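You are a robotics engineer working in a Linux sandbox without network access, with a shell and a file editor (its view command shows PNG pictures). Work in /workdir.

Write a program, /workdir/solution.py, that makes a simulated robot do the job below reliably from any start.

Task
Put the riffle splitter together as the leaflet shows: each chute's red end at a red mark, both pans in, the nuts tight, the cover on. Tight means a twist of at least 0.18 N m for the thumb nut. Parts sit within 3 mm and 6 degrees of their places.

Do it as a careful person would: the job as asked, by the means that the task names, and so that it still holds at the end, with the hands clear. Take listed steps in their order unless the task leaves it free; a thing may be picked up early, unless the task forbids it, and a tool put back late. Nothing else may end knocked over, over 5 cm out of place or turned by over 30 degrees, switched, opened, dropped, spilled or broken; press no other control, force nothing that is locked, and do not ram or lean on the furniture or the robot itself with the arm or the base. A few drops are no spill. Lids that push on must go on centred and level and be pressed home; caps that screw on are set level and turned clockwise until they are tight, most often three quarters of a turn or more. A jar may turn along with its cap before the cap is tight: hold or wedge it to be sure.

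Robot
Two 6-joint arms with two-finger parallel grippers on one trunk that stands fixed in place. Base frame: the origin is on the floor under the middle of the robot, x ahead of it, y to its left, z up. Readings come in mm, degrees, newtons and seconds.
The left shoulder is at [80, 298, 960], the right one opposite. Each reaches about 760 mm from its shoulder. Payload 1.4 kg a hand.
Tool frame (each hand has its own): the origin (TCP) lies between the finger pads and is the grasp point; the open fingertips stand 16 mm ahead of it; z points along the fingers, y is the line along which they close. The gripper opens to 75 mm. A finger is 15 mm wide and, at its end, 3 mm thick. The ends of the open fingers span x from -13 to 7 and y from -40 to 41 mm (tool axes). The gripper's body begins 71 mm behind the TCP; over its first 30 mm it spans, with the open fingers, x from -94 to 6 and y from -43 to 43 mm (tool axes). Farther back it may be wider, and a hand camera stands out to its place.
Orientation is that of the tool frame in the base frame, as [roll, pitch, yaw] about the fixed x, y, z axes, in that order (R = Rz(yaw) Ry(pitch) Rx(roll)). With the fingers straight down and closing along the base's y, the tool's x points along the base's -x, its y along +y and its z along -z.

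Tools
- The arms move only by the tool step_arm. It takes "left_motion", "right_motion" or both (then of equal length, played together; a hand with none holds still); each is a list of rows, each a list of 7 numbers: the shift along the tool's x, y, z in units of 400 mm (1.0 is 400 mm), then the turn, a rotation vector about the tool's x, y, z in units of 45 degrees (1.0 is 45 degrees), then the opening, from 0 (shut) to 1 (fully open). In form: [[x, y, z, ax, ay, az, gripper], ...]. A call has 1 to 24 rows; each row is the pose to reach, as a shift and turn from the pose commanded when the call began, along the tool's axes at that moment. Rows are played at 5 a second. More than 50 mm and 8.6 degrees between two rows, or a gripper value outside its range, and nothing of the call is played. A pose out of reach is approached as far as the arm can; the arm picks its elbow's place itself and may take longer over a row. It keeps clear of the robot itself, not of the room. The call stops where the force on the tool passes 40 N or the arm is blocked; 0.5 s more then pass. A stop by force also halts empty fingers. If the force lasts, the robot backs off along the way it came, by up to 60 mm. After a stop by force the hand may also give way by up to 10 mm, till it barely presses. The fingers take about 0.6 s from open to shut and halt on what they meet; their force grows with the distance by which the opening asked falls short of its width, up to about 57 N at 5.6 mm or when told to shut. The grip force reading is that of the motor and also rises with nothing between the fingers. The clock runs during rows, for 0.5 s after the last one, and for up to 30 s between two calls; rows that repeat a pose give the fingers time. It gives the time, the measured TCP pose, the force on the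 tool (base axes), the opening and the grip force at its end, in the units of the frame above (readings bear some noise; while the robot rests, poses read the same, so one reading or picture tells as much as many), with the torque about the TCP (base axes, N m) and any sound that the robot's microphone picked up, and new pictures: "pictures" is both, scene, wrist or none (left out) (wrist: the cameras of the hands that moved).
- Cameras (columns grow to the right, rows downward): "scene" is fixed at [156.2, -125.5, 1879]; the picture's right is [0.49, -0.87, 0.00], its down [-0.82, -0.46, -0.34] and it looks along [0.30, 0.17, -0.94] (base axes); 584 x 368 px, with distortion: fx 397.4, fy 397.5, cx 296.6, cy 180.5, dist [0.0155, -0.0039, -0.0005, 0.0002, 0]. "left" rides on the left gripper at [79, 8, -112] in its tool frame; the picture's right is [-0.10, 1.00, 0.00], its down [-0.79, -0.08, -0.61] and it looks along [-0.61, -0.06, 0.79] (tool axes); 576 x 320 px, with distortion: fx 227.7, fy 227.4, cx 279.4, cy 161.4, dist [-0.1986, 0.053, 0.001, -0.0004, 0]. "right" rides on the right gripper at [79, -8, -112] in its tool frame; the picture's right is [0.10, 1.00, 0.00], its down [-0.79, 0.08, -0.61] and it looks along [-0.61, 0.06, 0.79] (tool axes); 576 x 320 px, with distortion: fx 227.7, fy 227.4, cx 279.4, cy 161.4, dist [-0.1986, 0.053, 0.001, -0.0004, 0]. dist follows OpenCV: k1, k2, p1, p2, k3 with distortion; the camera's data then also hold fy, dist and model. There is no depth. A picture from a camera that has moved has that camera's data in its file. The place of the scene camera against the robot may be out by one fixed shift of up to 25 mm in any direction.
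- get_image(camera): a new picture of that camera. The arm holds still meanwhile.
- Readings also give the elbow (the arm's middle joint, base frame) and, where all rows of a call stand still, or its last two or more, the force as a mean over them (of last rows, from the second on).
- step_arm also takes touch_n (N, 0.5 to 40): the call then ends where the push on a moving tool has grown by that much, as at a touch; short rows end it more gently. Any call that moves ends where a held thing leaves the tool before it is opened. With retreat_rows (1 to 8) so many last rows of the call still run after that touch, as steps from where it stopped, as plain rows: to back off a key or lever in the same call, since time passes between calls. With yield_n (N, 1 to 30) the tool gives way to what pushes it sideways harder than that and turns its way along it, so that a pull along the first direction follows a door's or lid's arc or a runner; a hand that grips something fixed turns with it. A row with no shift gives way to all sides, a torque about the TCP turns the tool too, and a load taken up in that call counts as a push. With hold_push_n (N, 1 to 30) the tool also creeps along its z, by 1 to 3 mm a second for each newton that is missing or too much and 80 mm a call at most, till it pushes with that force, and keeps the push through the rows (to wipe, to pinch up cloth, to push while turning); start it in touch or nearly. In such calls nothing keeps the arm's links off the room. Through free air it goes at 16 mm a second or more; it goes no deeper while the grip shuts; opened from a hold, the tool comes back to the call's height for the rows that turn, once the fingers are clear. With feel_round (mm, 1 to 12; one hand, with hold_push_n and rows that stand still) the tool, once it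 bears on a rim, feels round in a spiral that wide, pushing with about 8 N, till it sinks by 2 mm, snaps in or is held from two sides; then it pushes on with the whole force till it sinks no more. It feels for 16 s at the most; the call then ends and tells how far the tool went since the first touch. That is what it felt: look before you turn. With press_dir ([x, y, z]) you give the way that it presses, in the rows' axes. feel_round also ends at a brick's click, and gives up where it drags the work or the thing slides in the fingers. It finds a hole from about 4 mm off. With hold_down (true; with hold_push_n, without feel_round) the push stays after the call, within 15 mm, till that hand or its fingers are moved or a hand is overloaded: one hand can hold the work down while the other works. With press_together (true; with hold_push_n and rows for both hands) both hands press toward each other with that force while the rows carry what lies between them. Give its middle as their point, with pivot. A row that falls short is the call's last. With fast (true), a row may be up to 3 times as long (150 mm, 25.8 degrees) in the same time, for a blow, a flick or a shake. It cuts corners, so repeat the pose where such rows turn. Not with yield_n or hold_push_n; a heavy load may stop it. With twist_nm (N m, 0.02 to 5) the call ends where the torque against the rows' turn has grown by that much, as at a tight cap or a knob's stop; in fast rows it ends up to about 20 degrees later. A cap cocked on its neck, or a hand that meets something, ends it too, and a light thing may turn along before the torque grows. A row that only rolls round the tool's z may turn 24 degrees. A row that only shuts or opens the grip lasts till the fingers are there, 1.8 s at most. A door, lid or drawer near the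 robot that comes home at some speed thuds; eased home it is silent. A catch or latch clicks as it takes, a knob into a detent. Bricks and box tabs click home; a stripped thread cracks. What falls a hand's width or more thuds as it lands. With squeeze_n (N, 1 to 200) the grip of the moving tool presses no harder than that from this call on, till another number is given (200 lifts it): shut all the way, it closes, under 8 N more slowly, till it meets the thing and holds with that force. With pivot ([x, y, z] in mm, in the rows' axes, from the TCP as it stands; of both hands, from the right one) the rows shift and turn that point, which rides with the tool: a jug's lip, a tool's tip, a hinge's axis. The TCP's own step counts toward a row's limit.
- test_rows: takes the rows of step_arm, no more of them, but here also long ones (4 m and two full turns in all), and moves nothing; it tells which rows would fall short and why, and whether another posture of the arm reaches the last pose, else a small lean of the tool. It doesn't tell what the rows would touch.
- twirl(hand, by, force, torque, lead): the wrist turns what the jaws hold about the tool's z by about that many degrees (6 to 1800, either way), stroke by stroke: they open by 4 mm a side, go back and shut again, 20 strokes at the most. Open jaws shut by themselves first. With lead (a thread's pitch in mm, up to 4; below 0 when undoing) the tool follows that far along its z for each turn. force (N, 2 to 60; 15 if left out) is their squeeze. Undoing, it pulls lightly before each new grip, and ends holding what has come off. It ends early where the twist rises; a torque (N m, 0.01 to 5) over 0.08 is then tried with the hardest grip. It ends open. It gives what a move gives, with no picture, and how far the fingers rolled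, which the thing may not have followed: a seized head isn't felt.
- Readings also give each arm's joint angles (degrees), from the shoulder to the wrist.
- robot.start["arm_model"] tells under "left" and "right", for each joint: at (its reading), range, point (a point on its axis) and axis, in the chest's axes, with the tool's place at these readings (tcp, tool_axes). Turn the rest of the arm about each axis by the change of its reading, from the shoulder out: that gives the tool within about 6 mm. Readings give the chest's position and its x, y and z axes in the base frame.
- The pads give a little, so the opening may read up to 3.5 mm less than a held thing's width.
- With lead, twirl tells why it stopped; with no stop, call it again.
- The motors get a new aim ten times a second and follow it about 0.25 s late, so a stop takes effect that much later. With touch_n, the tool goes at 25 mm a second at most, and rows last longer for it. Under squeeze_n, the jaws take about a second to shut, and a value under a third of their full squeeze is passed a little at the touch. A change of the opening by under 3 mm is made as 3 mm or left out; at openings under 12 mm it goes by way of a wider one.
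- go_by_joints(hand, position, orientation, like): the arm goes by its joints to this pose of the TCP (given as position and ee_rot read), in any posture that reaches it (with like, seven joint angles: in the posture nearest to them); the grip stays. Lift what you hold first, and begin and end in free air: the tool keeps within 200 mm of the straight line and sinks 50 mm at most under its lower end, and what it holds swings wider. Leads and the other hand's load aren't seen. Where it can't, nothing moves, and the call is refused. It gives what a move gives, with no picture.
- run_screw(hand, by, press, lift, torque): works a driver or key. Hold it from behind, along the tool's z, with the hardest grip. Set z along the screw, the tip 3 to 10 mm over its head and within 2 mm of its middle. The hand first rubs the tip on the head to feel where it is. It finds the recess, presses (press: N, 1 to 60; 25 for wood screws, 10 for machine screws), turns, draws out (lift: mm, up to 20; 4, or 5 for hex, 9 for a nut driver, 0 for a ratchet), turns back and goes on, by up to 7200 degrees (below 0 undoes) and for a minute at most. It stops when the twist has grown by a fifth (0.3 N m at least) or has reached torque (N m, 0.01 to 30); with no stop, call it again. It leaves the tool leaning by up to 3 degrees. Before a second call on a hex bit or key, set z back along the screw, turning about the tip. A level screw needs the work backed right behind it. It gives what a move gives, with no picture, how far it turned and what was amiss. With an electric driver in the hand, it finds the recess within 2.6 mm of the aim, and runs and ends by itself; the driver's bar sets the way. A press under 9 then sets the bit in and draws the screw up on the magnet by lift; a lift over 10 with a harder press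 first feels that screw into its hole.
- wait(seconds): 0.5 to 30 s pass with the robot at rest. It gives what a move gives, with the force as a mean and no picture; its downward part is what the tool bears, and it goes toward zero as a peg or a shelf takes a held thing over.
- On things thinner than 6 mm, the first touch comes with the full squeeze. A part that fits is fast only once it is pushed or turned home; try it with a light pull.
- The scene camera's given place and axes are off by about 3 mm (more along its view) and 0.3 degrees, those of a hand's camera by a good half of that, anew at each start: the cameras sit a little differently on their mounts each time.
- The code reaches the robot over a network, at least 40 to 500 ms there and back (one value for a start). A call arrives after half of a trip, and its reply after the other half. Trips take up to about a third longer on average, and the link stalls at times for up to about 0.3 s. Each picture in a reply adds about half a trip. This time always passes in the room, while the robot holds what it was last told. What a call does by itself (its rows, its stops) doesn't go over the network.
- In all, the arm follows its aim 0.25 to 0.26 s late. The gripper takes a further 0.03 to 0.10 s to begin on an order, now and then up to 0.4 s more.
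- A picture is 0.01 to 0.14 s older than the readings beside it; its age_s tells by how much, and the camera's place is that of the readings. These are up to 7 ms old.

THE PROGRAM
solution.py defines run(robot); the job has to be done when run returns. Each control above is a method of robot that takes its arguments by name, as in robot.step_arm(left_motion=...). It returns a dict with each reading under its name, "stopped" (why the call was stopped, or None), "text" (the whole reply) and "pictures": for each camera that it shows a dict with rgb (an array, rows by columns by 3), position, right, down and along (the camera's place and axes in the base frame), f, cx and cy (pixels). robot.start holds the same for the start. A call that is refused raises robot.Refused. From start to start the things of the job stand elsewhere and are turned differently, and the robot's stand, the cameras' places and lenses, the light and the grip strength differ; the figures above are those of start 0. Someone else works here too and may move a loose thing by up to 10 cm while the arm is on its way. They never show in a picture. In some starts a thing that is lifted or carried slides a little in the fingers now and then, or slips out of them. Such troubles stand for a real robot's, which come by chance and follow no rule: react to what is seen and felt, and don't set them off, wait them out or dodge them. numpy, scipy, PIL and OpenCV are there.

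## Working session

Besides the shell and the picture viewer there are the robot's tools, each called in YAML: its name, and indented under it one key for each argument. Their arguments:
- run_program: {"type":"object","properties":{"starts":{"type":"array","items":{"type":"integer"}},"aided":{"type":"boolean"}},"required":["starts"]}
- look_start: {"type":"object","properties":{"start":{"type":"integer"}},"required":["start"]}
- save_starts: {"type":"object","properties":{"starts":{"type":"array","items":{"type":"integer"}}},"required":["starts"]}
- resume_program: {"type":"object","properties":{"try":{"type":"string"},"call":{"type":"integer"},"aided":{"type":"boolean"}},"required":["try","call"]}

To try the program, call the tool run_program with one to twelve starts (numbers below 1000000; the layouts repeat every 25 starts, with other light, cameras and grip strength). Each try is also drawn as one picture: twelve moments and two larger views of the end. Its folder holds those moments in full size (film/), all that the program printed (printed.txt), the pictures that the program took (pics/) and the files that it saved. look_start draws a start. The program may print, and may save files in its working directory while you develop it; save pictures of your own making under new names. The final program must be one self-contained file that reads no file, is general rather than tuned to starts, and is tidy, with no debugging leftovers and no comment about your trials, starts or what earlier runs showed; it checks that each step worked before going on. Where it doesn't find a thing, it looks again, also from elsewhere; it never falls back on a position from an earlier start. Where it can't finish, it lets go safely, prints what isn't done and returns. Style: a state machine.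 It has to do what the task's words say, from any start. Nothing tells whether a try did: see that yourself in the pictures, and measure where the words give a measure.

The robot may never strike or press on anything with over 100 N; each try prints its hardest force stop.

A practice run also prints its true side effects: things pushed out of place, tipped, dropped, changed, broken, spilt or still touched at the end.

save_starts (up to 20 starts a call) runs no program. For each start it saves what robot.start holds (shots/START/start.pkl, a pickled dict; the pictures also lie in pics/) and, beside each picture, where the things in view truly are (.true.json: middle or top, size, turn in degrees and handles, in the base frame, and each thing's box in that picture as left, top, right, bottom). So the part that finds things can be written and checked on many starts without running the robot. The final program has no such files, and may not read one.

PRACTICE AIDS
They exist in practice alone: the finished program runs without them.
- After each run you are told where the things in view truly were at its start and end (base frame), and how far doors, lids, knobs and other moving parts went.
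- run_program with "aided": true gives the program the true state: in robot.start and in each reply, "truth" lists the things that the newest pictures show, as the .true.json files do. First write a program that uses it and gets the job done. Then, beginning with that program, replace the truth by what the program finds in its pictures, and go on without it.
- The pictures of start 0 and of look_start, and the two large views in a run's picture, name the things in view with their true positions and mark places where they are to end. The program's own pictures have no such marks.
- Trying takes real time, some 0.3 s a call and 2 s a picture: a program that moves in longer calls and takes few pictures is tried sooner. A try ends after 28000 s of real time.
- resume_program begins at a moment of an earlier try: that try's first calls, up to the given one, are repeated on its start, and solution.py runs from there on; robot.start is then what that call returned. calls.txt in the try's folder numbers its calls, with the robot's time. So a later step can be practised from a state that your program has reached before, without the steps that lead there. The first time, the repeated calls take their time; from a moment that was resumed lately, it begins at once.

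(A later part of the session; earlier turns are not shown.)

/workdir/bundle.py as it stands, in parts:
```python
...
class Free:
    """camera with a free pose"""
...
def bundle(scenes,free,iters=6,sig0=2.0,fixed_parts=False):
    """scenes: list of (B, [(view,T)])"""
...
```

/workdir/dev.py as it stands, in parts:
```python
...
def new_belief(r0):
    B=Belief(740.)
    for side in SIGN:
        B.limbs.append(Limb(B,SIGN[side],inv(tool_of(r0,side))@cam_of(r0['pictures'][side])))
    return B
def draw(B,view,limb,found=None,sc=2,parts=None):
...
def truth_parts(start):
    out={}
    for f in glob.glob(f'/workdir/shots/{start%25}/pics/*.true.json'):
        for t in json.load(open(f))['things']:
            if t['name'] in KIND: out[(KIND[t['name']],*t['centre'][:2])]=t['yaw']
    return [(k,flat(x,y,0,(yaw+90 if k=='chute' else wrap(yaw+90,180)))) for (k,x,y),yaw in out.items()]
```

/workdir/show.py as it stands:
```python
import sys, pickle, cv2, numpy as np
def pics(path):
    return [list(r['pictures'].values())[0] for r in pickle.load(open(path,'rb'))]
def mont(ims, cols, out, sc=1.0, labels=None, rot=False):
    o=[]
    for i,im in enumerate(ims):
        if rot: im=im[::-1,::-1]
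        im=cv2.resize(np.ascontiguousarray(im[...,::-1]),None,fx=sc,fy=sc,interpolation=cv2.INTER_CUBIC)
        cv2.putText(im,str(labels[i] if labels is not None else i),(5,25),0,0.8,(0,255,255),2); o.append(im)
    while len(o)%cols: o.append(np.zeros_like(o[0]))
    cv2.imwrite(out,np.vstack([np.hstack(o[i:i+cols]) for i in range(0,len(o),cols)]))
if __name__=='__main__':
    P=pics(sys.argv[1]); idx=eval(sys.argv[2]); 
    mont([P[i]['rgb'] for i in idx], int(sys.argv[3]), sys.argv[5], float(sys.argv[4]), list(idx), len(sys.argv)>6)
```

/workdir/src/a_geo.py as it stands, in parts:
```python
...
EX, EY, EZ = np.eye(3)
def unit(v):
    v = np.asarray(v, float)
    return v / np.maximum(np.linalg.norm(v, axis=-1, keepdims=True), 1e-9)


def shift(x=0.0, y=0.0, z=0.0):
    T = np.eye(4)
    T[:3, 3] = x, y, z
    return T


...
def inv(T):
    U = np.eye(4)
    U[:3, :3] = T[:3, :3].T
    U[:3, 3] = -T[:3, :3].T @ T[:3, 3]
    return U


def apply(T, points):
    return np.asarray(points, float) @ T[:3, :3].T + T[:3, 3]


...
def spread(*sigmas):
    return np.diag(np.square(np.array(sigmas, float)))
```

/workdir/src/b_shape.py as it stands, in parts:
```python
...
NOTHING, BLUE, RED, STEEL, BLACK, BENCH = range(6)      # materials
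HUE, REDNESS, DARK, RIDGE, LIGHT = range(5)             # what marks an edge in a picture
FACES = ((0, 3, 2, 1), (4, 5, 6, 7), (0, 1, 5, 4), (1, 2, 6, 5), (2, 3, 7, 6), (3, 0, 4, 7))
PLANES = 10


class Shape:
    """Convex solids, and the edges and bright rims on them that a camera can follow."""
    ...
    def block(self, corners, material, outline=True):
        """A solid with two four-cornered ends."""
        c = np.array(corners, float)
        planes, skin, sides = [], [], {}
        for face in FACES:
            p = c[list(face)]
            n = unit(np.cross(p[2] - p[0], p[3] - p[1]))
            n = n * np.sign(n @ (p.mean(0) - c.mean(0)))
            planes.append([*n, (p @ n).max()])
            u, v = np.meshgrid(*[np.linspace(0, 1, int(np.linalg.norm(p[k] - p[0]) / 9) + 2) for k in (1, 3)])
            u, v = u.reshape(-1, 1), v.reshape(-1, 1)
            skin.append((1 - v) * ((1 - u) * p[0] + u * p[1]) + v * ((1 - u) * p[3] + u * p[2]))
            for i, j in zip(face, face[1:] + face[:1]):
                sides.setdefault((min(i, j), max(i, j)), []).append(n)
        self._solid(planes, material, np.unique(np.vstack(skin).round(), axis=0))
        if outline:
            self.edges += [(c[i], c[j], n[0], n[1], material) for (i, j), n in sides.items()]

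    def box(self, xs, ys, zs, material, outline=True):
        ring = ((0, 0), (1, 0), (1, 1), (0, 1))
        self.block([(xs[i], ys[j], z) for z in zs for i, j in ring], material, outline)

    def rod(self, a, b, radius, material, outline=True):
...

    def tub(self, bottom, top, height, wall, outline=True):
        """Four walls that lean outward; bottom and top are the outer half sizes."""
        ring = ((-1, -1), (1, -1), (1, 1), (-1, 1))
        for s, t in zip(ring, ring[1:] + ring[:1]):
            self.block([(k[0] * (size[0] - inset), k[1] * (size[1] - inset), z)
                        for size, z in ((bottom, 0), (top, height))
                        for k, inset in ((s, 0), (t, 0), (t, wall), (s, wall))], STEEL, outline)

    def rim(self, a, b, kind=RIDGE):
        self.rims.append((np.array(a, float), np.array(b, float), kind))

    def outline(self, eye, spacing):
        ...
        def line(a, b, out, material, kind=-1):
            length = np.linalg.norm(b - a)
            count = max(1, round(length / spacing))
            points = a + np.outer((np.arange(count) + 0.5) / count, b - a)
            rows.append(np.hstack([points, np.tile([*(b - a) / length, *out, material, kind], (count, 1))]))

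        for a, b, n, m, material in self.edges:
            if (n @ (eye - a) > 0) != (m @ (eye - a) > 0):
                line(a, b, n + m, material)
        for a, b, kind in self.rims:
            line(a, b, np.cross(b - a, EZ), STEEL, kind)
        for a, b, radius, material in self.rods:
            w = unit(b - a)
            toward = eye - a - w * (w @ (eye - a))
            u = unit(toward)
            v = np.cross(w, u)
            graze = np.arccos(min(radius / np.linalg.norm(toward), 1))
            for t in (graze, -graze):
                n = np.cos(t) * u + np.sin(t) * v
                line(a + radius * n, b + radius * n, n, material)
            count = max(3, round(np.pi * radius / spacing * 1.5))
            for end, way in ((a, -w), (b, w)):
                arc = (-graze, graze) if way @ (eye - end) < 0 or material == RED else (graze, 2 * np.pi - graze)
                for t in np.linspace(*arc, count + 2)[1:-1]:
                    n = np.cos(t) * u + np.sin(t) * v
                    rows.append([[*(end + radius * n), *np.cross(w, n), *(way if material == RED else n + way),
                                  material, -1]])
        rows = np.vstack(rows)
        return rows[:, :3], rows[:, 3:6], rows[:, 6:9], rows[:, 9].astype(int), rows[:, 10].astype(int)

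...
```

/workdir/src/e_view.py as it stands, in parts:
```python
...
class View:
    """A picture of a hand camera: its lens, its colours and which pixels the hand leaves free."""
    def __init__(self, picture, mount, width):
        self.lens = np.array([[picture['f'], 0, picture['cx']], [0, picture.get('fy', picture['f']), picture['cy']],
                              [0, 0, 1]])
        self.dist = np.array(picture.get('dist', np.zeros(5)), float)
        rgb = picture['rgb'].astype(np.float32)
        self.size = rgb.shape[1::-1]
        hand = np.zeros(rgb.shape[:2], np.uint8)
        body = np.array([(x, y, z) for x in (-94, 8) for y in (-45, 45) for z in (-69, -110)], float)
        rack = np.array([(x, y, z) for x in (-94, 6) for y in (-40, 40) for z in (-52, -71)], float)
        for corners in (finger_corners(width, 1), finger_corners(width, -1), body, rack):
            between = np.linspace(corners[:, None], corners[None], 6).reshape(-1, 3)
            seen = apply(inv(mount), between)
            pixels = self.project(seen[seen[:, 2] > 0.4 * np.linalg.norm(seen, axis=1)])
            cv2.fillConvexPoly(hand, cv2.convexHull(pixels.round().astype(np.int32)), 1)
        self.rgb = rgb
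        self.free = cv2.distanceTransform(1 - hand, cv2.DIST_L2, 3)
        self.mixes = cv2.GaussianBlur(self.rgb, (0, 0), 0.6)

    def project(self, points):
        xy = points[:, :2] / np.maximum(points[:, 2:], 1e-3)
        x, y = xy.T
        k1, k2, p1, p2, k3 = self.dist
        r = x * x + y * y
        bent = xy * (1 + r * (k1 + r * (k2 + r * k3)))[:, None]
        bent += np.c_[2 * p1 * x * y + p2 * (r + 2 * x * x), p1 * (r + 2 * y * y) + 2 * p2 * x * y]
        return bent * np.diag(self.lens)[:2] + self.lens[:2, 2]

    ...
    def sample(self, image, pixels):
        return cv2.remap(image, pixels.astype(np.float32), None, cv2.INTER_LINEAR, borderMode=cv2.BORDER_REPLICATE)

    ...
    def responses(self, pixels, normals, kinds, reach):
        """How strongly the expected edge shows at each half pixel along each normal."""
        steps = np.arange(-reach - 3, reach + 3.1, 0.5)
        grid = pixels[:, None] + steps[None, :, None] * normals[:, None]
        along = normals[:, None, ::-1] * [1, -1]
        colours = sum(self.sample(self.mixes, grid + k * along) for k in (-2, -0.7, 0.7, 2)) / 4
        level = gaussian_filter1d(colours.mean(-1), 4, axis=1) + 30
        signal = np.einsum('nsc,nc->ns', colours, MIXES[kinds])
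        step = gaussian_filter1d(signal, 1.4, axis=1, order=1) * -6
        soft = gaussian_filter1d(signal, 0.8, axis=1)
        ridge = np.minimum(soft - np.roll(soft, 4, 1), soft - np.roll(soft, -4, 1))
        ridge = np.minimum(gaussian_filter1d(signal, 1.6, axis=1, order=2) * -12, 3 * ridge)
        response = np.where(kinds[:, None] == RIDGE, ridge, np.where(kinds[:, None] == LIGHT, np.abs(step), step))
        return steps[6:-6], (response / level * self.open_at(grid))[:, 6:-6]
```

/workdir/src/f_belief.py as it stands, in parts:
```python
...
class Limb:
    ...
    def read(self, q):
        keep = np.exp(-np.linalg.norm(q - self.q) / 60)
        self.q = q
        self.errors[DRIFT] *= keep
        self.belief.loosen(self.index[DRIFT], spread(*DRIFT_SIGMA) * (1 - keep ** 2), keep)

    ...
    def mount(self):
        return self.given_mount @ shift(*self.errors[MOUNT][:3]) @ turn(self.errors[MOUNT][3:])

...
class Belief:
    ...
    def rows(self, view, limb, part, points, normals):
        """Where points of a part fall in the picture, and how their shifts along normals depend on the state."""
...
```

```bash
cd /workdir; sed -i '1i import os; os.environ["OPENBLAS_NUM_THREADS"]="1"' dev.py
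python3 - <<'E'
s=open('/workdir/src/e_view.py').read()
s=s.replace("self.mixes = cv2.GaussianBlur(self.rgb, (0, 0), 0.6)","self.light = cv2.GaussianBlur(100 * (rgb / 100) ** GAMMA, (0, 0), 0.5)")
s=s.replace("self.sample(self.mixes,","self.sample(self.light,")
s=s.replace("level = gaussian_filter1d(colours.mean(-1), 4, axis=1) + 30","level = (gaussian_filter1d(colours.mean(-1), 4, axis=1) + 25) * GAMMA")
s=s.replace("MIXES = ","GAMMA = 2.2\nMIXES = ")
open('/workdir/src/e_view.py','w').write(s)
E
cat > t3.py <<'E'
exec(open('bundle.py').read())
GAMMA=float(sys.argv[1])
L=pickle.load(open('runs/005_start0/log.pkl','rb'))
order=[18,17,16,14,13,12,11,10,9,15]+list(range(19,31))+[39,40,41]+list(range(31,39))
D0,Ts,Ps=pickle.load(open('tmp/ba.pkl','rb')); D.update(D0)
for k in D:
    if k.endswith('_z') or k.endswith('_lo'): D[k]+=3.4
D.update(chute_z=50,pan_z=42,hop_z=46,stud_z=131,knob_z=33,nut_z=16,chute_y=7,nut_lo=6,ear_z=2,cov_t=2)
r0=pickle.load(open('shots/0/start.pkl','rb')); B=new_belief(r0); tp=truth_parts(0); tp.sort(key=lambda a:a[0]!='frame')
for (k,_),T in zip(tp,Ps): B.add(k,T,spread(.6,.6,0,0,0,.6))
shots=[]
for i,T in zip(order,Ts):
    r=L[i]; side=list(r['pictures'])[0]; shots.append([View(r['pictures'][side],B.limbs[side=='right'].mount(),r[side+'_width']),shift(z=3.4)@T])
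free=[k for k in D if k not in 'base_x base_y hole nut_lo chute_z pan_z hop_z stud_z knob_z nut_z div_x chute_y nut_r cov_x cov_y ear_y'.split()]
D.update(nut_r=13,cov_x=47,cov_y=95,ear_y=142)
bundle([(B,shots)],free,9,1.5)
pickle.dump((D,[T for v,T in shots],[p.pose for p in B.parts]),open(f'tmp/ba{GAMMA}.pkl','wb'))
if GAMMA>2:
  o=[draw(B,v,Free(B,T,np.arange(6)),sc=3) for v,T in shots]
  for i,im in zip(order,o): cv2.imwrite(f'tmp/o{i}.png',im[::-1,::-1,::-1])
E
python3 t3.py 1.0 > tmp/g1.txt & python3 t3.py 2.2 | tail -2; wait; tail -2 tmp/g1.txt
```

```text
8 10163 mad 0.313 inl 0.878 [ 0.15  0.43 -0.22  0.    0.  ]
base_z=7.87(0.10), wall_x=29.78(0.07), wall_in=89.64(0.10), wall_out=94.84(0.10), wall_z=113.60(0.11), shelf_x=15.77(0.07), shelf_y=143.03(0.11), shelf_z=113.33(0.10), shelf_t=7.46(0.15), stud_y=128.67(0.12), stud_r=2.96(0.07), pitch=18.14(0.01), div_z=92.27(0.09), floor_z=62.15(0.23), floor_x=31.08(0.12), rail_in=27.74(0.09), rail_out=29.89(0.08), rail_lo=86.69(0.16), rail_z=92.79(0.11), mark=5.77(0.07), chute_x=25.96(0.06), chute_rim=6.50(0.02), chute_end=25.09(0.08), red_in=18.76(0.11), red_y=5.95(0.08), red_z=41.63(0.20), pan_x=29.02(0.09), pan_y=86.72(0.11), pan_bx=28.50(0.25), pan_by=86.16(0.45), pan_rim=-0.23(0.09), hop_x=44.56(0.09), hop_y=92.96(0.11), hop_bx=26.20(0.14), hop_by=93.86(0.21), hop_rim=-0.75(0.09), ear_x=15.26(0.16), ear_z=3.32(0.38), cov_z=9.86(0.26), cov_t=0.19(0.27), knob_r=12.39(0.10), knob_lo=21.14(0.27)
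8 12976 mad 0.4 inl 0.858 [ 0.32  0.34 -0.64  0.    0.  ]
base_z=7.56(0.09), wall_x=29.49(0.06), wall_in=89.81(0.09), wall_out=95.13(0.09), wall_z=113.16(0.09), shelf_x=15.39(0.06), shelf_y=142.48(0.10), shelf_z=113.34(0.08), shelf_t=7.34(0.13), stud_y=129.16(0.09), stud_r=3.58(0.05), pitch=18.17(0.01), div_z=91.90(0.08), floor_z=63.43(0.10), floor_x=31.20(0.06), rail_in=27.71(0.09), rail_out=30.11(0.08), rail_lo=86.64(0.17), rail_z=92.70(0.10), mark=5.21(0.07), chute_x=26.26(0.04), chute_rim=6.49(0.02), chute_end=24.85(0.07), red_in=18.38(0.10), red_y=5.09(0.08), red_z=42.75(0.17), pan_x=30.61(0.07), pan_y=87.86(0.09), pan_bx=27.87(0.17), pan_by=84.35(0.27), pan_rim=1.29(0.07), hop_x=46.92(0.05), hop_y=95.11(0.08), hop_bx=25.68(0.07), hop_by=93.24(0.27), hop_rim=1.54(0.05), ear_x=15.92(0.08), ear_z=4.88(0.20), cov_z=10.47(0.10), cov_t=5.44(0.16), knob_r=12.41(0.10), knob_lo=20.13(0.25)
```

```bash
cd /workdir; python3 -c "
import cv2,numpy as np
a=[cv2.imread(f'tmp/o{i}.png') for i in (15,14)]
cv2.imwrite('tmp/a.png',np.vstack([a[0][450:],a[1][200:]]))
a=[cv2.imread(f'tmp/o{i}.png') for i in (28,34,36)]
cv2.imwrite('tmp/b.png',np.vstack([a[0][380:],a[1][250:800],a[2][350:]]))
"
```

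```text
(no output)
```

View /workdir/tmp/a.png

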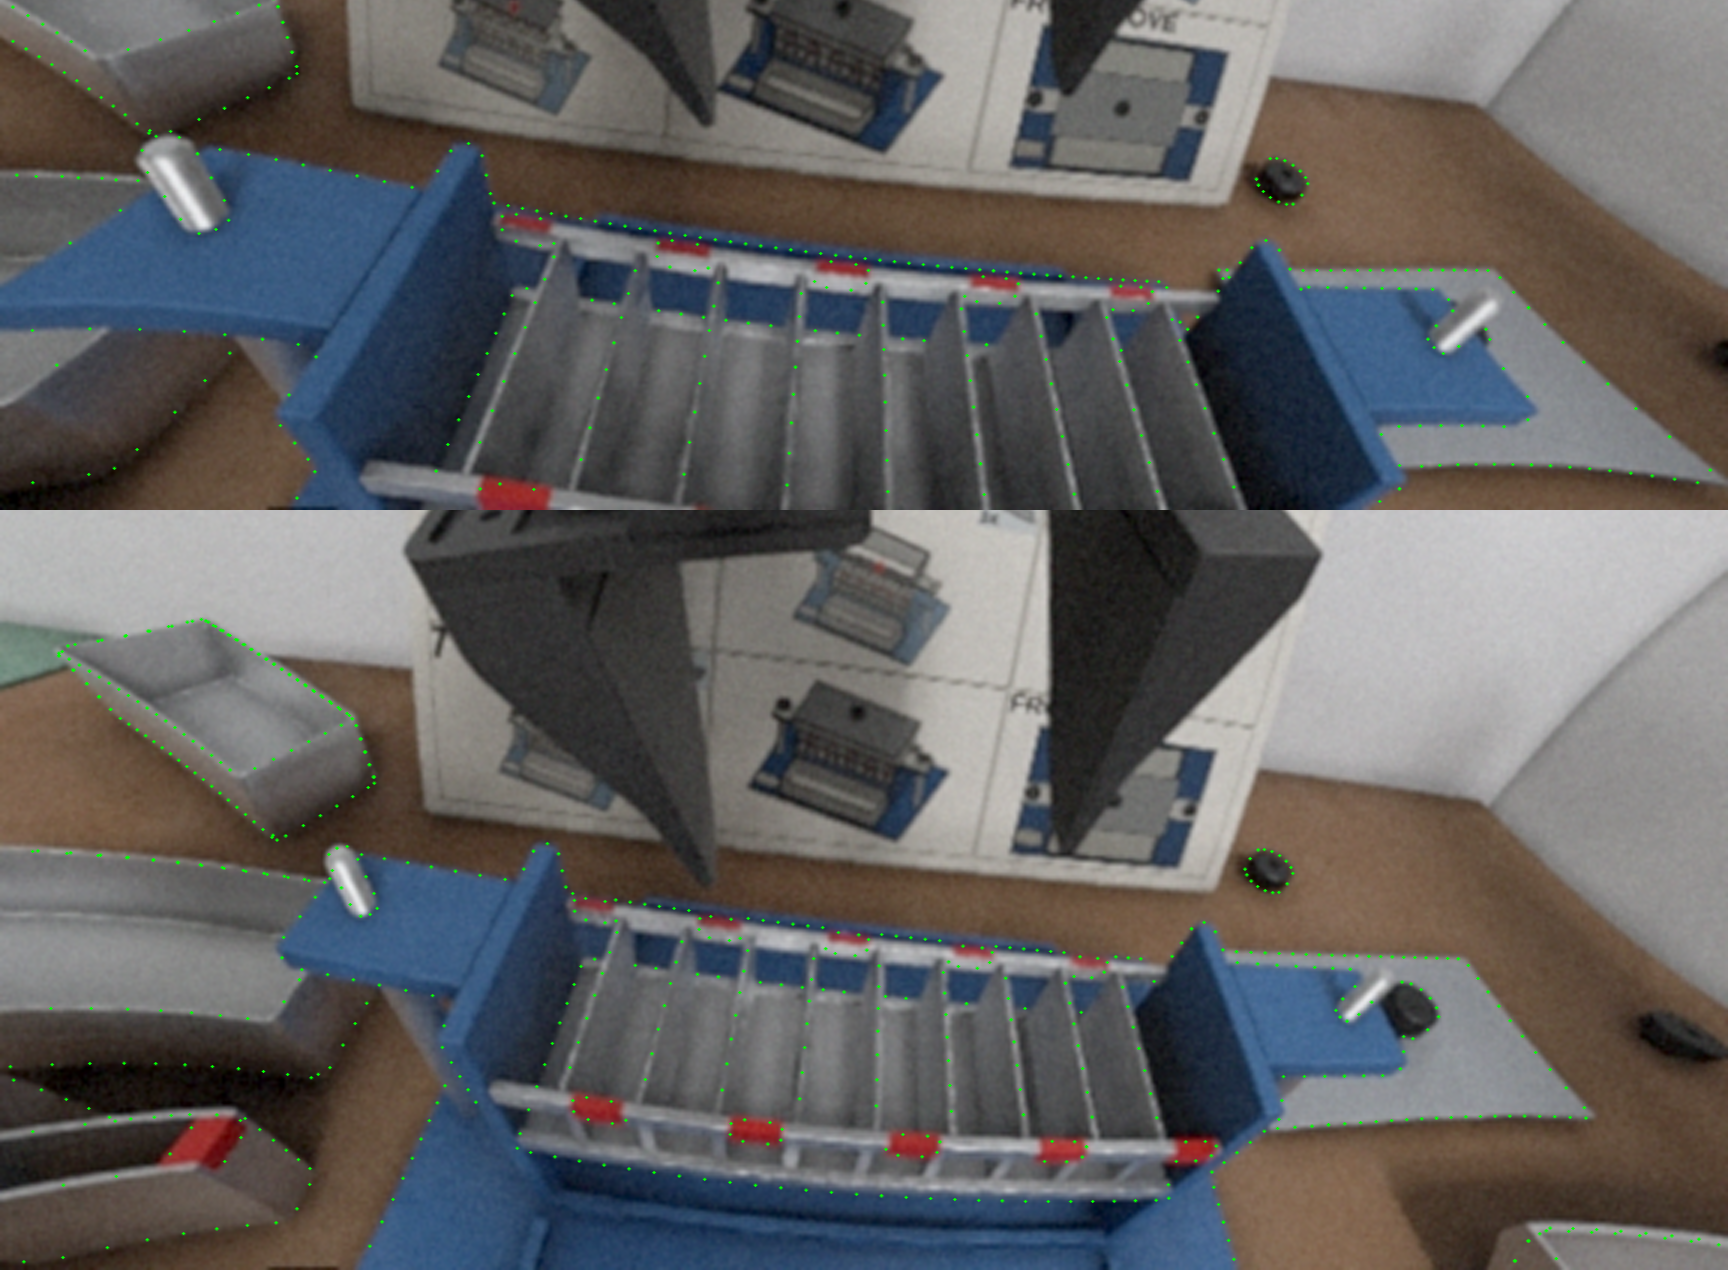

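View /workdir/tmp/b.png

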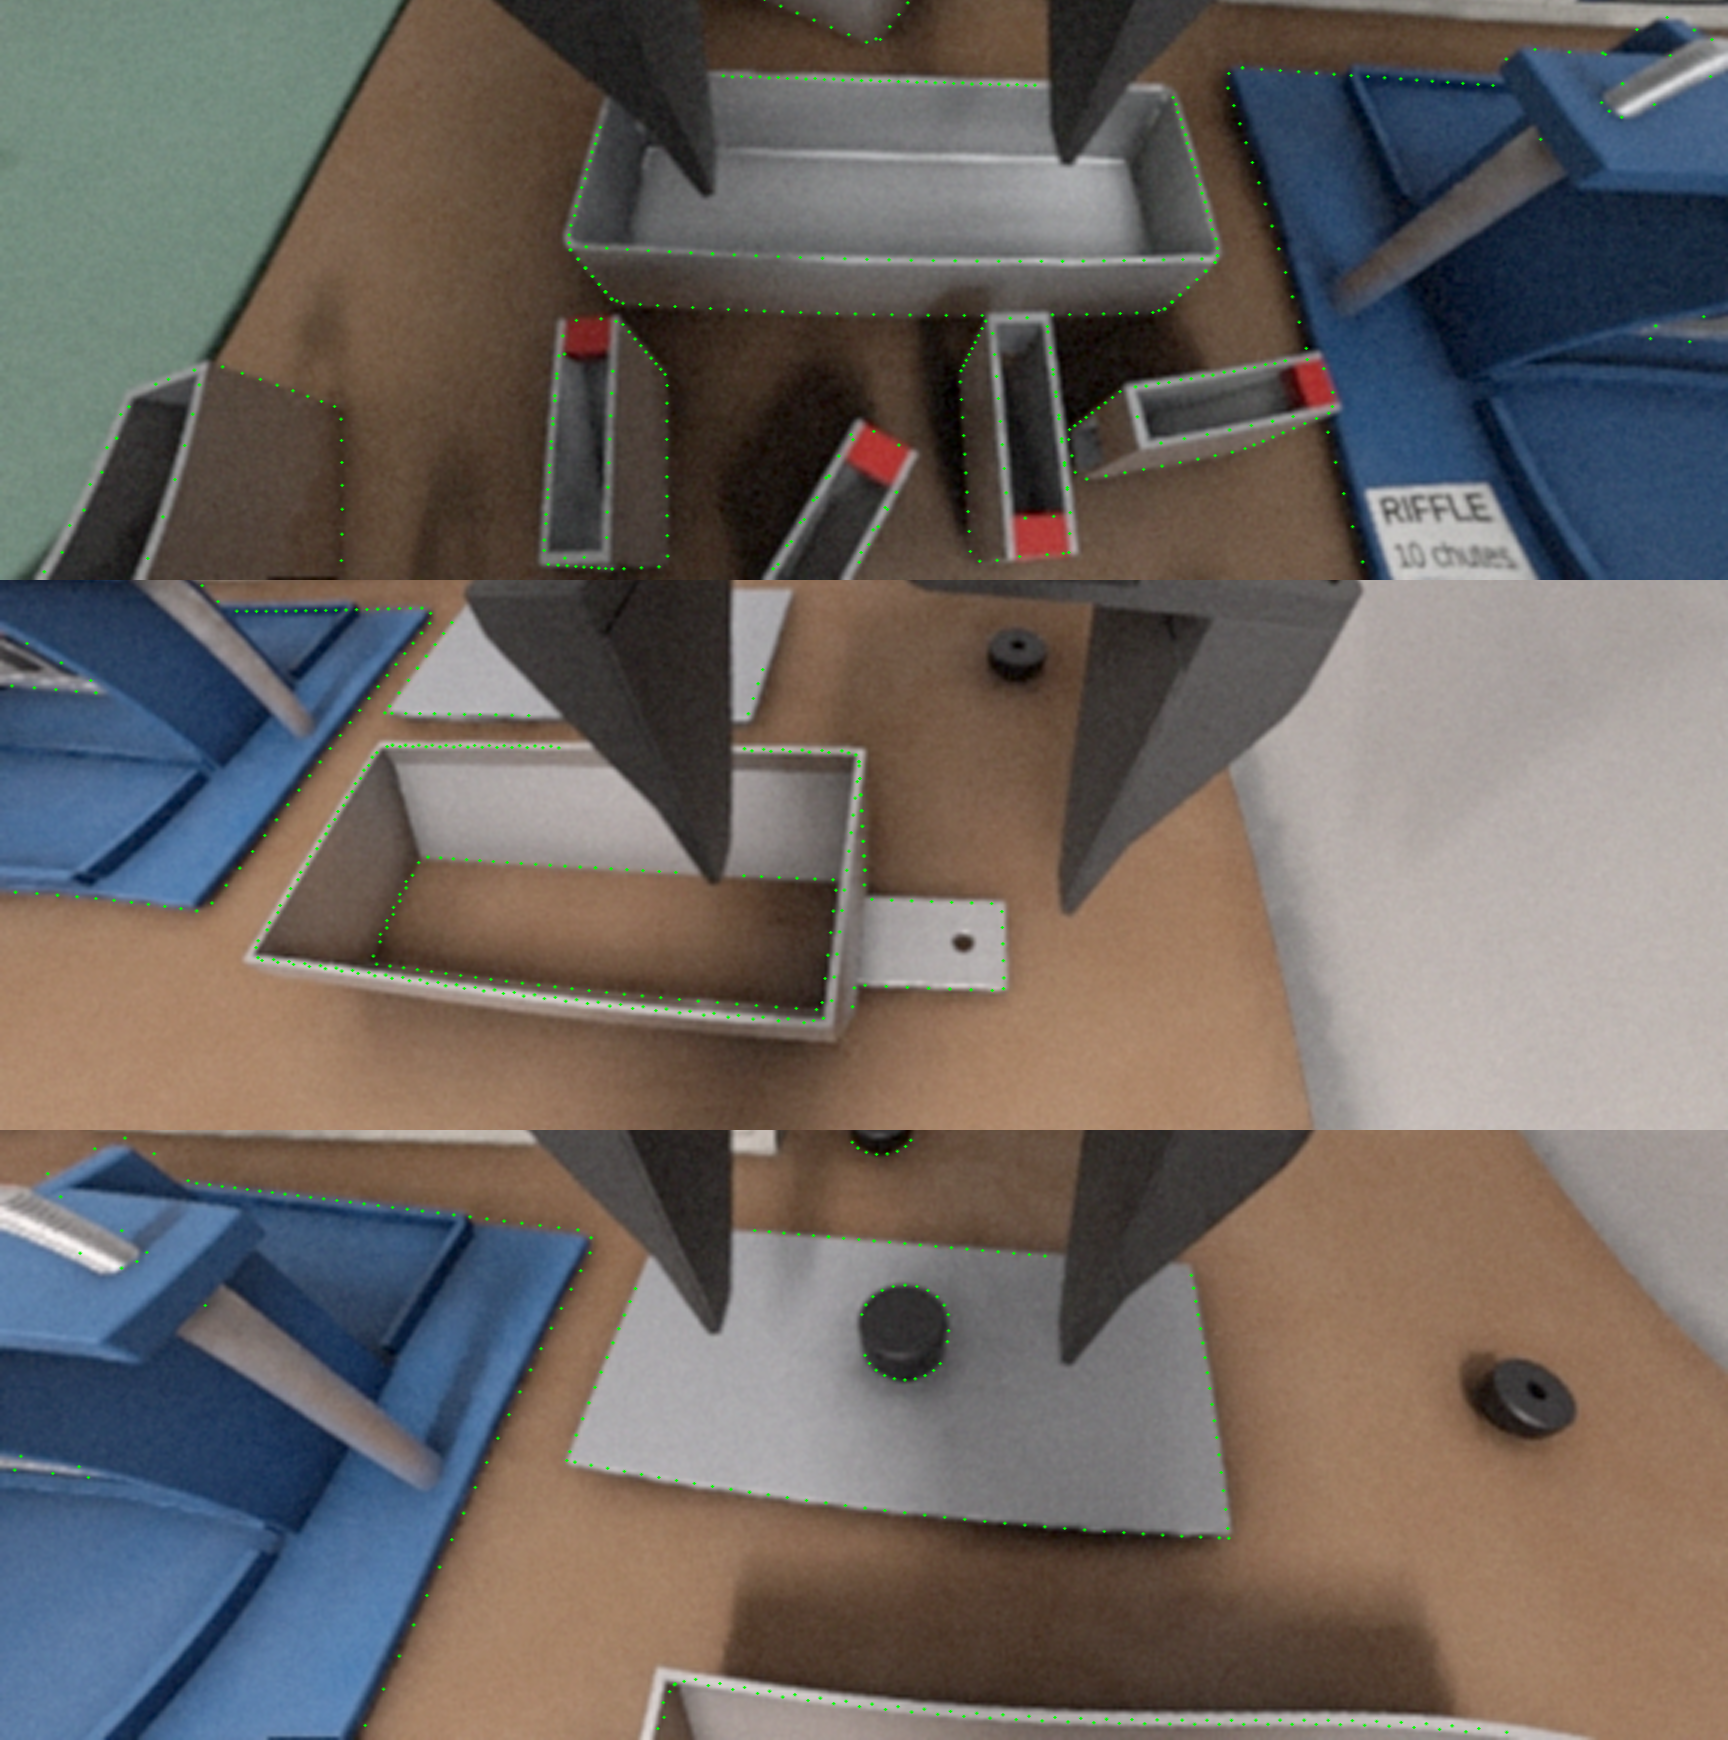

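```bash
cd /workdir; cat > src/c_parts.py <<'E'
# ---------------------------------------------------------------- the parts
# Each part has its origin in the middle of its underside, z up. The frame, the pans, the hopper and
# the cover are long in y; a chute is long in x, with its red end toward +x.

D = dict(base_x=100, base_y=142, base_lo=3, base_z=8, wall_x=29.5, wall_in=89.7, wall_out=94.8, wall_z=113.3, shelf_x=15.3,
         shelf_y=142, shelf_z=113.3, shelf_t=7, stud_y=129, stud_r=3, stud_z=131, pitch=18.1, div_x=27, div_z=92,
         floor_z=63, floor_x=31, floor_t=3, rail_in=27.6, rail_out=30, rail_lo=86.6, rail_z=92.7, mark=5.5,
         bay_far=98, bay_near=33, bay_y=92, bay_z=14, bay_t=3,
         chute_x=26, chute_y=7.2, chute_z=50, chute_rim=6.5, chute_end=25.1, red_in=18.4, red_out=26, red_y=5.6,
         pan_x=29.3, pan_y=86.5, pan_z=42, pan_bx=28.5, pan_by=86, 
         hop_x=45.3, hop_y=93.6, hop_z=46, hop_bx=26, hop_by=94, hop_band=38, ear_x=15.3, ear_y=142, ear_z=3, hole=129,
         cov_x=47, cov_y=95, cov_z=10, cov_t=2, knob_r=12, knob_lo=21, knob_z=33, nut_r=13, nut_z=16, nut_lo=6)


def frame_shape(d=D):
    s = Shape()
    s.box((-d['base_x'], d['base_x']), (-d['base_y'], d['base_y']), (d['base_lo'], d['base_z']), BLUE)
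    s.box((-d['floor_x'], d['floor_x']), (-d['wall_in'], d['wall_in']), (d['floor_z'] - d['floor_t'], d['floor_z']), STEEL)
    for k in (1, -1):
        s.box((-d['wall_x'], d['wall_x']), (k * d['wall_in'], k * d['wall_out']), (d['base_z'], d['wall_z']), BLUE)
        s.box((-d['shelf_x'], d['shelf_x']), (k * d['wall_out'], k * d['shelf_y']),
              (d['shelf_z'] - d['shelf_t'], d['shelf_z']), BLUE)
        s.box((k * (d['bay_far'] - d['bay_t']), k * d['bay_far']), (-d['bay_y'], d['bay_y']), (d['base_z'], d['bay_z']), BLUE)
        s.rod((0, k * d['stud_y'], d['shelf_z']), (0, k * d['stud_y'], d['stud_z']), d['stud_r'], STEEL)
        s.rod((0, k * d['stud_y'], 8), (0, k * d['stud_y'], 107), 5, STEEL, False)
        s.box((k * d['rail_in'], k * d['rail_out']), (-d['wall_in'], d['wall_in']), (d['rail_lo'], d['rail_z']), STEEL, False)
        for i in range(5):
            for end in (1, -1):
                y = k * d['pitch'] * (4.5 - 2 * i) + end * d['mark']
                s.mark((k * d['rail_in'], y, d['rail_z']), (k * d['rail_out'], y, d['rail_z']), end * EY, EZ)
                s.mark((k * d['rail_out'], y, d['rail_lo']), (k * d['rail_out'], y, d['rail_z']), end * EY, k * EX)
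            y = k * d['pitch'] * (4.5 - 2 * i)
            s.mark((k * d['rail_in'], y - 4, d['rail_z']), (k * d['rail_in'], y + 4, d['rail_z']), -k * EX, EZ)
            s.mark((k * d['rail_out'], y - 4, d['rail_lo']), (k * d['rail_out'], y + 4, d['rail_lo']), -EZ, k * EX)
    for i in range(-4, 5):
        y = d['pitch'] * i
        s.box((-d['div_x'], d['div_x']), (y - .8, y + .8), (d['floor_z'], d['div_z']), STEEL, False)
        s.rim((-24, y, d['div_z']), (24, y, d['div_z']))
    return s


def chute_shape(d=D):
    s = Shape()
    x, y, z = d['chute_x'], d['chute_y'], d['chute_z']
    s.box((-x, x), (-y, y), (0, z), STEEL, LOWER)
    for k in (1, -1):
        s.rim((-24, k * d['chute_rim'], z), (16, k * d['chute_rim'], z))
        s.mark((19, k * d['red_y'], z), (25.5, k * d['red_y'], z), k * EY, EZ)
    s.mark((d['red_in'], -4.5, z), (d['red_in'], 4.5, z), -EX, EZ)
    s.mark((d['red_out'], -4.5, z), (d['red_out'], 4.5, z), EX, EZ)
    s.rim((-d['chute_end'], -4.5, z), (-d['chute_end'], 4.5, z))
    return s


def pan_shape(d=D):
    s = Shape()
    s.tub((d['pan_bx'], d['pan_by']), (d['pan_x'] + .6, d['pan_y'] + .6), (0, d['pan_z']), 1.2, LOWER)
    s.box((-d['pan_bx'], d['pan_bx']), (-d['pan_by'], d['pan_by']), (0, 1), STEEL, False)
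    s.rims_round(d['pan_x'], d['pan_y'], d['pan_z'])
    return s


def hopper_shape(d=D):
    s = Shape()
    top = d['hop_x'] + 1, d['hop_y'] + 1
    s.tub((d['hop_bx'], d['hop_by']), top, (0, d['hop_band']), 2, LOWER)
    s.tub(top, top, (d['hop_band'], d['hop_z']), 2, False)
    for k in (1, -1):
        s.box((-d['ear_x'], d['ear_x']), (k * d['hop_by'], k * d['ear_y']), (0, d['ear_z']), STEEL)
    s.rims_round(d['hop_x'], d['hop_y'], d['hop_z'])
    return s


def cover_shape(d=D):
    s = Shape()
    s.box((-d['cov_x'], d['cov_x']), (-d['cov_y'], d['cov_y']), (d['cov_z'] - d['cov_t'], d['cov_z']), STEEL)
    s.rod((0, 0, d['knob_lo']), (0, 0, d['knob_z']), d['knob_r'], BLACK)
    s.rod((0, 0, d['cov_z']), (0, 0, d['knob_lo']), 6, BLACK, False)
    return s


def nut_shape(d=D):
    s = Shape()
    s.rod((0, 0, d['nut_lo']), (0, 0, d['nut_z']), d['nut_r'], BLACK)
    s.rod((0, 0, 0), (0, 0, d['nut_lo']), 7, BLACK, False)
    return s


BUILD = dict(frame=frame_shape, chute=chute_shape, pan=pan_shape, hopper=hopper_shape, cover=cover_shape, nut=nut_shape)
SHAPES = {kind: build() for kind, build in BUILD.items()}


def finger_corners(width, side):
    """Corners of a finger's hull in the tool frame."""
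    steps = ((16, -3, 3), (-10, -27, 7.6), (-40, -55, 19.6), (-55, -94, 25), (-71, -94, 25))
    return np.array([(x, side * (width / 2 + y), z) for z, back, thick in steps for x in (6, back) for y in (0, thick)])


E
python3 - <<'E'
s=open('/workdir/src/b_shape.py').read()
s=s.replace("PLANES = 10\n","PLANES = 10\nLOWER = 'lower'                                         # an outline without the top edges\n")
s=s.replace("""for (i, j), n in sides.items()]
""","""for (i, j), n in sides.items()
                           if outline != LOWER or i < 4]
""")
s=s.replace("def tub(self, bottom, top, height, wall, outline=True):","def tub(self, bottom, top, zs, wall, outline):")
s=s.replace("for size, z in ((bottom, 0), (top, height))","for size, z in zip((bottom, top), zs)")
s=s.replace("""    def rim(self, a, b, kind=RIDGE):
        self.rims.append((np.array(a, float), np.array(b, float), kind))
""","""    def rim(self, a, b):
        \"\"\"The bright top of a thin wall.\"\"\"
        self.rims.append((np.array(a, float), np.array(b, float), np.cross(np.subtract(b, a), EZ), EZ, RIDGE))

    def rims_round(self, x, y, z):
        for k in (1, -1):
            self.rim((k * x, 4 - y, z), (k * x, y - 4, z))
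            self.rim((4 - x, k * y, z), (x - 4, k * y, z))

    def mark(self, a, b, out, face):
        \"\"\"The border of a red patch on a face.\"\"\"
        self.rims.append((np.array(a, float), np.array(b, float), out, face, REDNESS))
""")
s=s.replace("""        for a, b, kind in self.rims:
            line(a, b, np.cross(b - a, EZ), STEEL, kind)
""","""        for a, b, out, face, kind in self.rims:
            if face @ unit(eye - a) > 0.15:
                line(a, b, unit(out), STEEL, kind)
""")
s=s.replace("if way @ (eye - end) < 0 or material == RED else","if way @ (eye - end) < 0 else")
s=s.replace("""                    rows.append([[*(end + radius * n), *np.cross(w, n), *(way if material == RED else n + way),
                                  material, -1]])""","""                    rows.append([[*(end + radius * n), *np.cross(w, n), *(n + way), material, -1]])""")
open('/workdir/src/b_shape.py','w').write(s)
s=open('/workdir/src/e_view.py').read()
s=s.replace("axis=1) + 25) * GAMMA","axis=1) + 10) * GAMMA * .8")
s=s.replace("""        self.rgb = rgb
""","""        grey = rgb[cv2.erode(fingers, np.ones((11, 11), np.uint8)) > 0].mean(0)
        self.rgb = rgb = rgb * (grey.mean() / grey)
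""")
s=s.replace("""        hand = np.zeros(rgb.shape[:2], np.uint8)
        body = np.array([(x, y, z) for x in (-94, 8) for y in (-45, 45) for z in (-69, -110)], float)
        rack = np.array([(x, y, z) for x in (-94, 6) for y in (-40, 40) for z in (-52, -71)], float)
        for corners in (finger_corners(width, 1), finger_corners(width, -1), body, rack):
            between = np.linspace(corners[:, None], corners[None], 6).reshape(-1, 3)
            seen = apply(inv(mount), between)
            pixels = self.project(seen[seen[:, 2] > 0.4 * np.linalg.norm(seen, axis=1)])
            cv2.fillConvexPoly(hand, cv2.convexHull(pixels.round().astype(np.int32)), 1)
""","""        fingers = self.covered(mount, finger_corners(width, 1)) | self.covered(mount, finger_corners(width, -1))
        hand = fingers | self.covered(mount, corners_of((-94, 6), (-43, 43), (-58, -100)))
""")
s=s.replace("""    def project(self""","""    def covered(self, mount, corners):
        \"\"\"The pixels behind a convex piece of the hand.\"\"\"
        seen = apply(inv(mount), np.linspace(corners[:, None], corners[None], 6).reshape(-1, 3))
        pixels = self.project(seen[seen[:, 2] > 0.4 * np.linalg.norm(seen, axis=1)])
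        return cv2.fillConvexPoly(np.zeros(self.size[::-1], np.uint8), cv2.convexHull(pixels.round().astype(np.int32)), 1)

    def project(self""")
open('/workdir/src/e_view.py','w').write(s)
s=open('/workdir/src/a_geo.py').read()
s+='''def corners_of(xs, ys, zs):
    return np.array([(x, y, z) for x in xs for y in ys for z in zs], float)


'''
open('/workdir/src/a_geo.py','w').write(s)
E
cat > t3.py <<'E'
exec(open('bundle.py').read())
GAMMA=float(sys.argv[1])
L=pickle.load(open('runs/005_start0/log.pkl','rb'))
order=[18,17,16,14,13,12,11,10,9,15]+list(range(19,31))+[39,40,41]+list(range(31,39))
D0,Ts,Ps=pickle.load(open('tmp/ba2.2.pkl','rb'))
r0=pickle.load(open('shots/0/start.pkl','rb')); B=new_belief(r0); tp=truth_parts(0); tp.sort(key=lambda a:a[0]!='frame')
for (k,_),T in zip(tp,Ps): B.add(k,T,spread(.6,.6,0,0,0,.6))
shots=[]
for i,T in zip(order,Ts):
    r=L[i]; side=list(r['pictures'])[0]; shots.append([View(r['pictures'][side],B.limbs[side=='right'].mount(),r[side+'_width']),T])
free=[k for k in D if k not in 'base_x base_y hole nut_lo chute_z pan_z hop_z stud_z knob_z nut_z div_x nut_r cov_x cov_y ear_y bay_far bay_near bay_y bay_t'.split()]
bundle([(B,shots)],free,12,1.5)
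pickle.dump((D,[T for v,T in shots],[p.pose for p in B.parts]),open(f'tmp/bb{GAMMA}.pkl','wb'))
if GAMMA>2:
  o=[draw(B,v,Free(B,T,np.arange(6)),sc=3) for v,T in shots]
  for i,im in zip(order,o): cv2.imwrite(f'tmp/o{i}.png',im[::-1,::-1,::-1])
E
python3 t3.py 1.5 > tmp/g1.txt & python3 t3.py 2.2 | tail -2; wait; tail -2 tmp/g1.txt
```

```text
11 11204 mad 0.278 inl 0.867 [ 0.17  0.65 -0.48  0.    0.  ]
base_lo=6.65(0.10), base_z=7.35(0.09), wall_x=29.34(0.06), wall_in=89.22(0.09), wall_out=94.41(0.08), wall_z=113.45(0.09), shelf_x=15.89(0.06), shelf_y=142.40(0.11), shelf_z=113.22(0.09), shelf_t=7.19(0.14), stud_y=127.66(0.13), stud_r=3.66(0.08), pitch=18.07(0.01), div_z=92.07(0.08), floor_z=61.41(0.24), floor_x=31.24(0.12), floor_t=0.82(0.47), rail_in=26.95(0.08), rail_out=29.09(0.07), rail_lo=86.15(0.16), rail_z=92.53(0.08), mark=5.80(0.06), bay_z=16.16(0.13), chute_x=25.72(0.06), chute_y=7.51(0.08), chute_rim=6.46(0.02), chute_end=25.09(0.08), red_in=18.51(0.09), red_out=25.81(0.09), red_y=5.77(0.06), pan_x=28.97(0.04), pan_y=86.47(0.09), pan_bx=25.89(0.22), pan_by=85.59(0.29), hop_x=45.16(0.04), hop_y=93.24(0.08), hop_bx=26.49(0.09), hop_by=93.92(0.14), hop_band=37.58(0.87), ear_x=15.28(0.09), ear_z=3.95(0.21), cov_z=9.46(0.10), cov_t=0.33(0.19), knob_r=12.45(0.09), knob_lo=20.36(0.23)
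11 12121 mad 0.309 inl 0.865 [ 0.04  0.62 -0.73  0.    0.  ]
base_lo=5.67(0.10), base_z=7.46(0.09), wall_x=29.25(0.05), wall_in=89.08(0.09), wall_out=94.44(0.08), wall_z=113.31(0.09), shelf_x=15.74(0.06), shelf_y=141.77(0.11), shelf_z=113.39(0.08), shelf_t=7.13(0.14), stud_y=128.20(0.09), stud_r=3.65(0.05), pitch=18.05(0.01), div_z=91.90(0.07), floor_z=63.15(0.21), floor_x=30.97(0.12), floor_t=-0.11(0.42), rail_in=26.88(0.09), rail_out=29.16(0.07), rail_lo=86.24(0.16), rail_z=92.43(0.07), mark=5.45(0.06), bay_z=16.13(0.13), chute_x=25.83(0.05), chute_y=7.44(0.06), chute_rim=6.45(0.02), chute_end=25.00(0.07), red_in=18.25(0.08), red_out=25.88(0.09), red_y=5.31(0.06), pan_x=28.86(0.04), pan_y=86.20(0.09), pan_bx=27.01(0.16), pan_by=86.44(0.20), hop_x=45.05(0.04), hop_y=93.09(0.08), hop_bx=25.88(0.07), hop_by=93.83(0.13), hop_band=36.09(0.71), ear_x=15.80(0.08), ear_z=4.78(0.21), cov_z=10.25(0.10), cov_t=5.40(0.18), knob_r=12.44(0.09), knob_lo=19.47(0.25)
```

```bash
cd /workdir; cat >> dev.py <<'E'
def ortho(v,T,pose,xs,ys,z,res):
    X,Y=np.meshgrid(np.arange(xs[1],xs[0],-res),np.arange(ys[1],ys[0],-res),indexing='ij')
    P=apply(inv(T)@pose,np.c_[X.ravel(),Y.ravel(),np.full(X.size,z)]); px=v.project(P).reshape(*X.shape,2)
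    im=cv2.remap(v.rgb.astype(np.float32),px.astype(np.float32),None,cv2.INTER_CUBIC)
    return (255*(im.clip(0,255)/255)**.75).astype(np.uint8)
def grid(im,xs,ys,res,step=10):
    im=im.copy()
    for x in range(int(np.ceil(xs[0]/step))*step,int(xs[1])+1,step):
        r=int(round((xs[1]-x)/res)); cv2.line(im,(0,r),(12,r),(0,255,0),1); cv2.putText(im,str(x),(14,r+4),0,.4,(0,255,0),1)
        for y in range(int(np.ceil(ys[0]/step))*step,int(ys[1])+1,step): cv2.circle(im,(int(round((ys[1]-y)/res)),r),1,(0,255,0),-1)
    for y in range(int(np.ceil(ys[0]/step))*step,int(ys[1])+1,step):
        c=int(round((ys[1]-y)/res)); cv2.putText(im,str(y),(c-12,im.shape[0]-4),0,.4,(0,255,0),1)
    return im
E
cat > t4.py <<'E'
exec(open('bundle.py').read())
L=pickle.load(open('runs/005_start0/log.pkl','rb'))
order=[18,17,16,14,13,12,11,10,9,15]+list(range(19,31))+[39,40,41]+list(range(31,39))
D0,Ts,Ps=pickle.load(open('tmp/bb2.2.pkl','rb'))
r0=pickle.load(open('shots/0/start.pkl','rb')); B=new_belief(r0); tp=truth_parts(0); tp.sort(key=lambda a:a[0]!='frame')
S={}
for i,T in zip(order,Ts):
    r=L[i]; side=list(r['pictures'])[0]; S[i]=(View(r['pictures'][side],B.limbs[side=='right'].mount(),r[side+'_width']),T)
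P={k:T for (k,_),T in zip(tp,Ps)}
def O(i,k,xs,ys,z,res,step=10): return grid(ortho(*S[i],P[k],xs,ys,z,res),xs,ys,res,step)
o=[O(34,'hopper',(-25,25),(-150,-90),3,.125),O(32,'hopper',(-25,25),(-150,-90),3,.125),O(33,'hopper',(-25,25),(90,150),3,.125),O(37,'nut',(-25,25),(-30,30),16,.125)]
o+=[O(i,'frame',(-25,25),(100,160),113.3,.125) for i in (15,14)]+[O(i,'frame',(-25,25),(100,160),131,.125) for i in (15,14)]
o+=[O(i,'frame',(-105,-5),(-10,110),16,.25) for i in (13,11,17)]+[O(36,'frame',(5,105),(-130,-10),16,.25)]
mont(o,4,'tmp/a.png',1)
E
python3 t4.py
```

```text
(no output)
```

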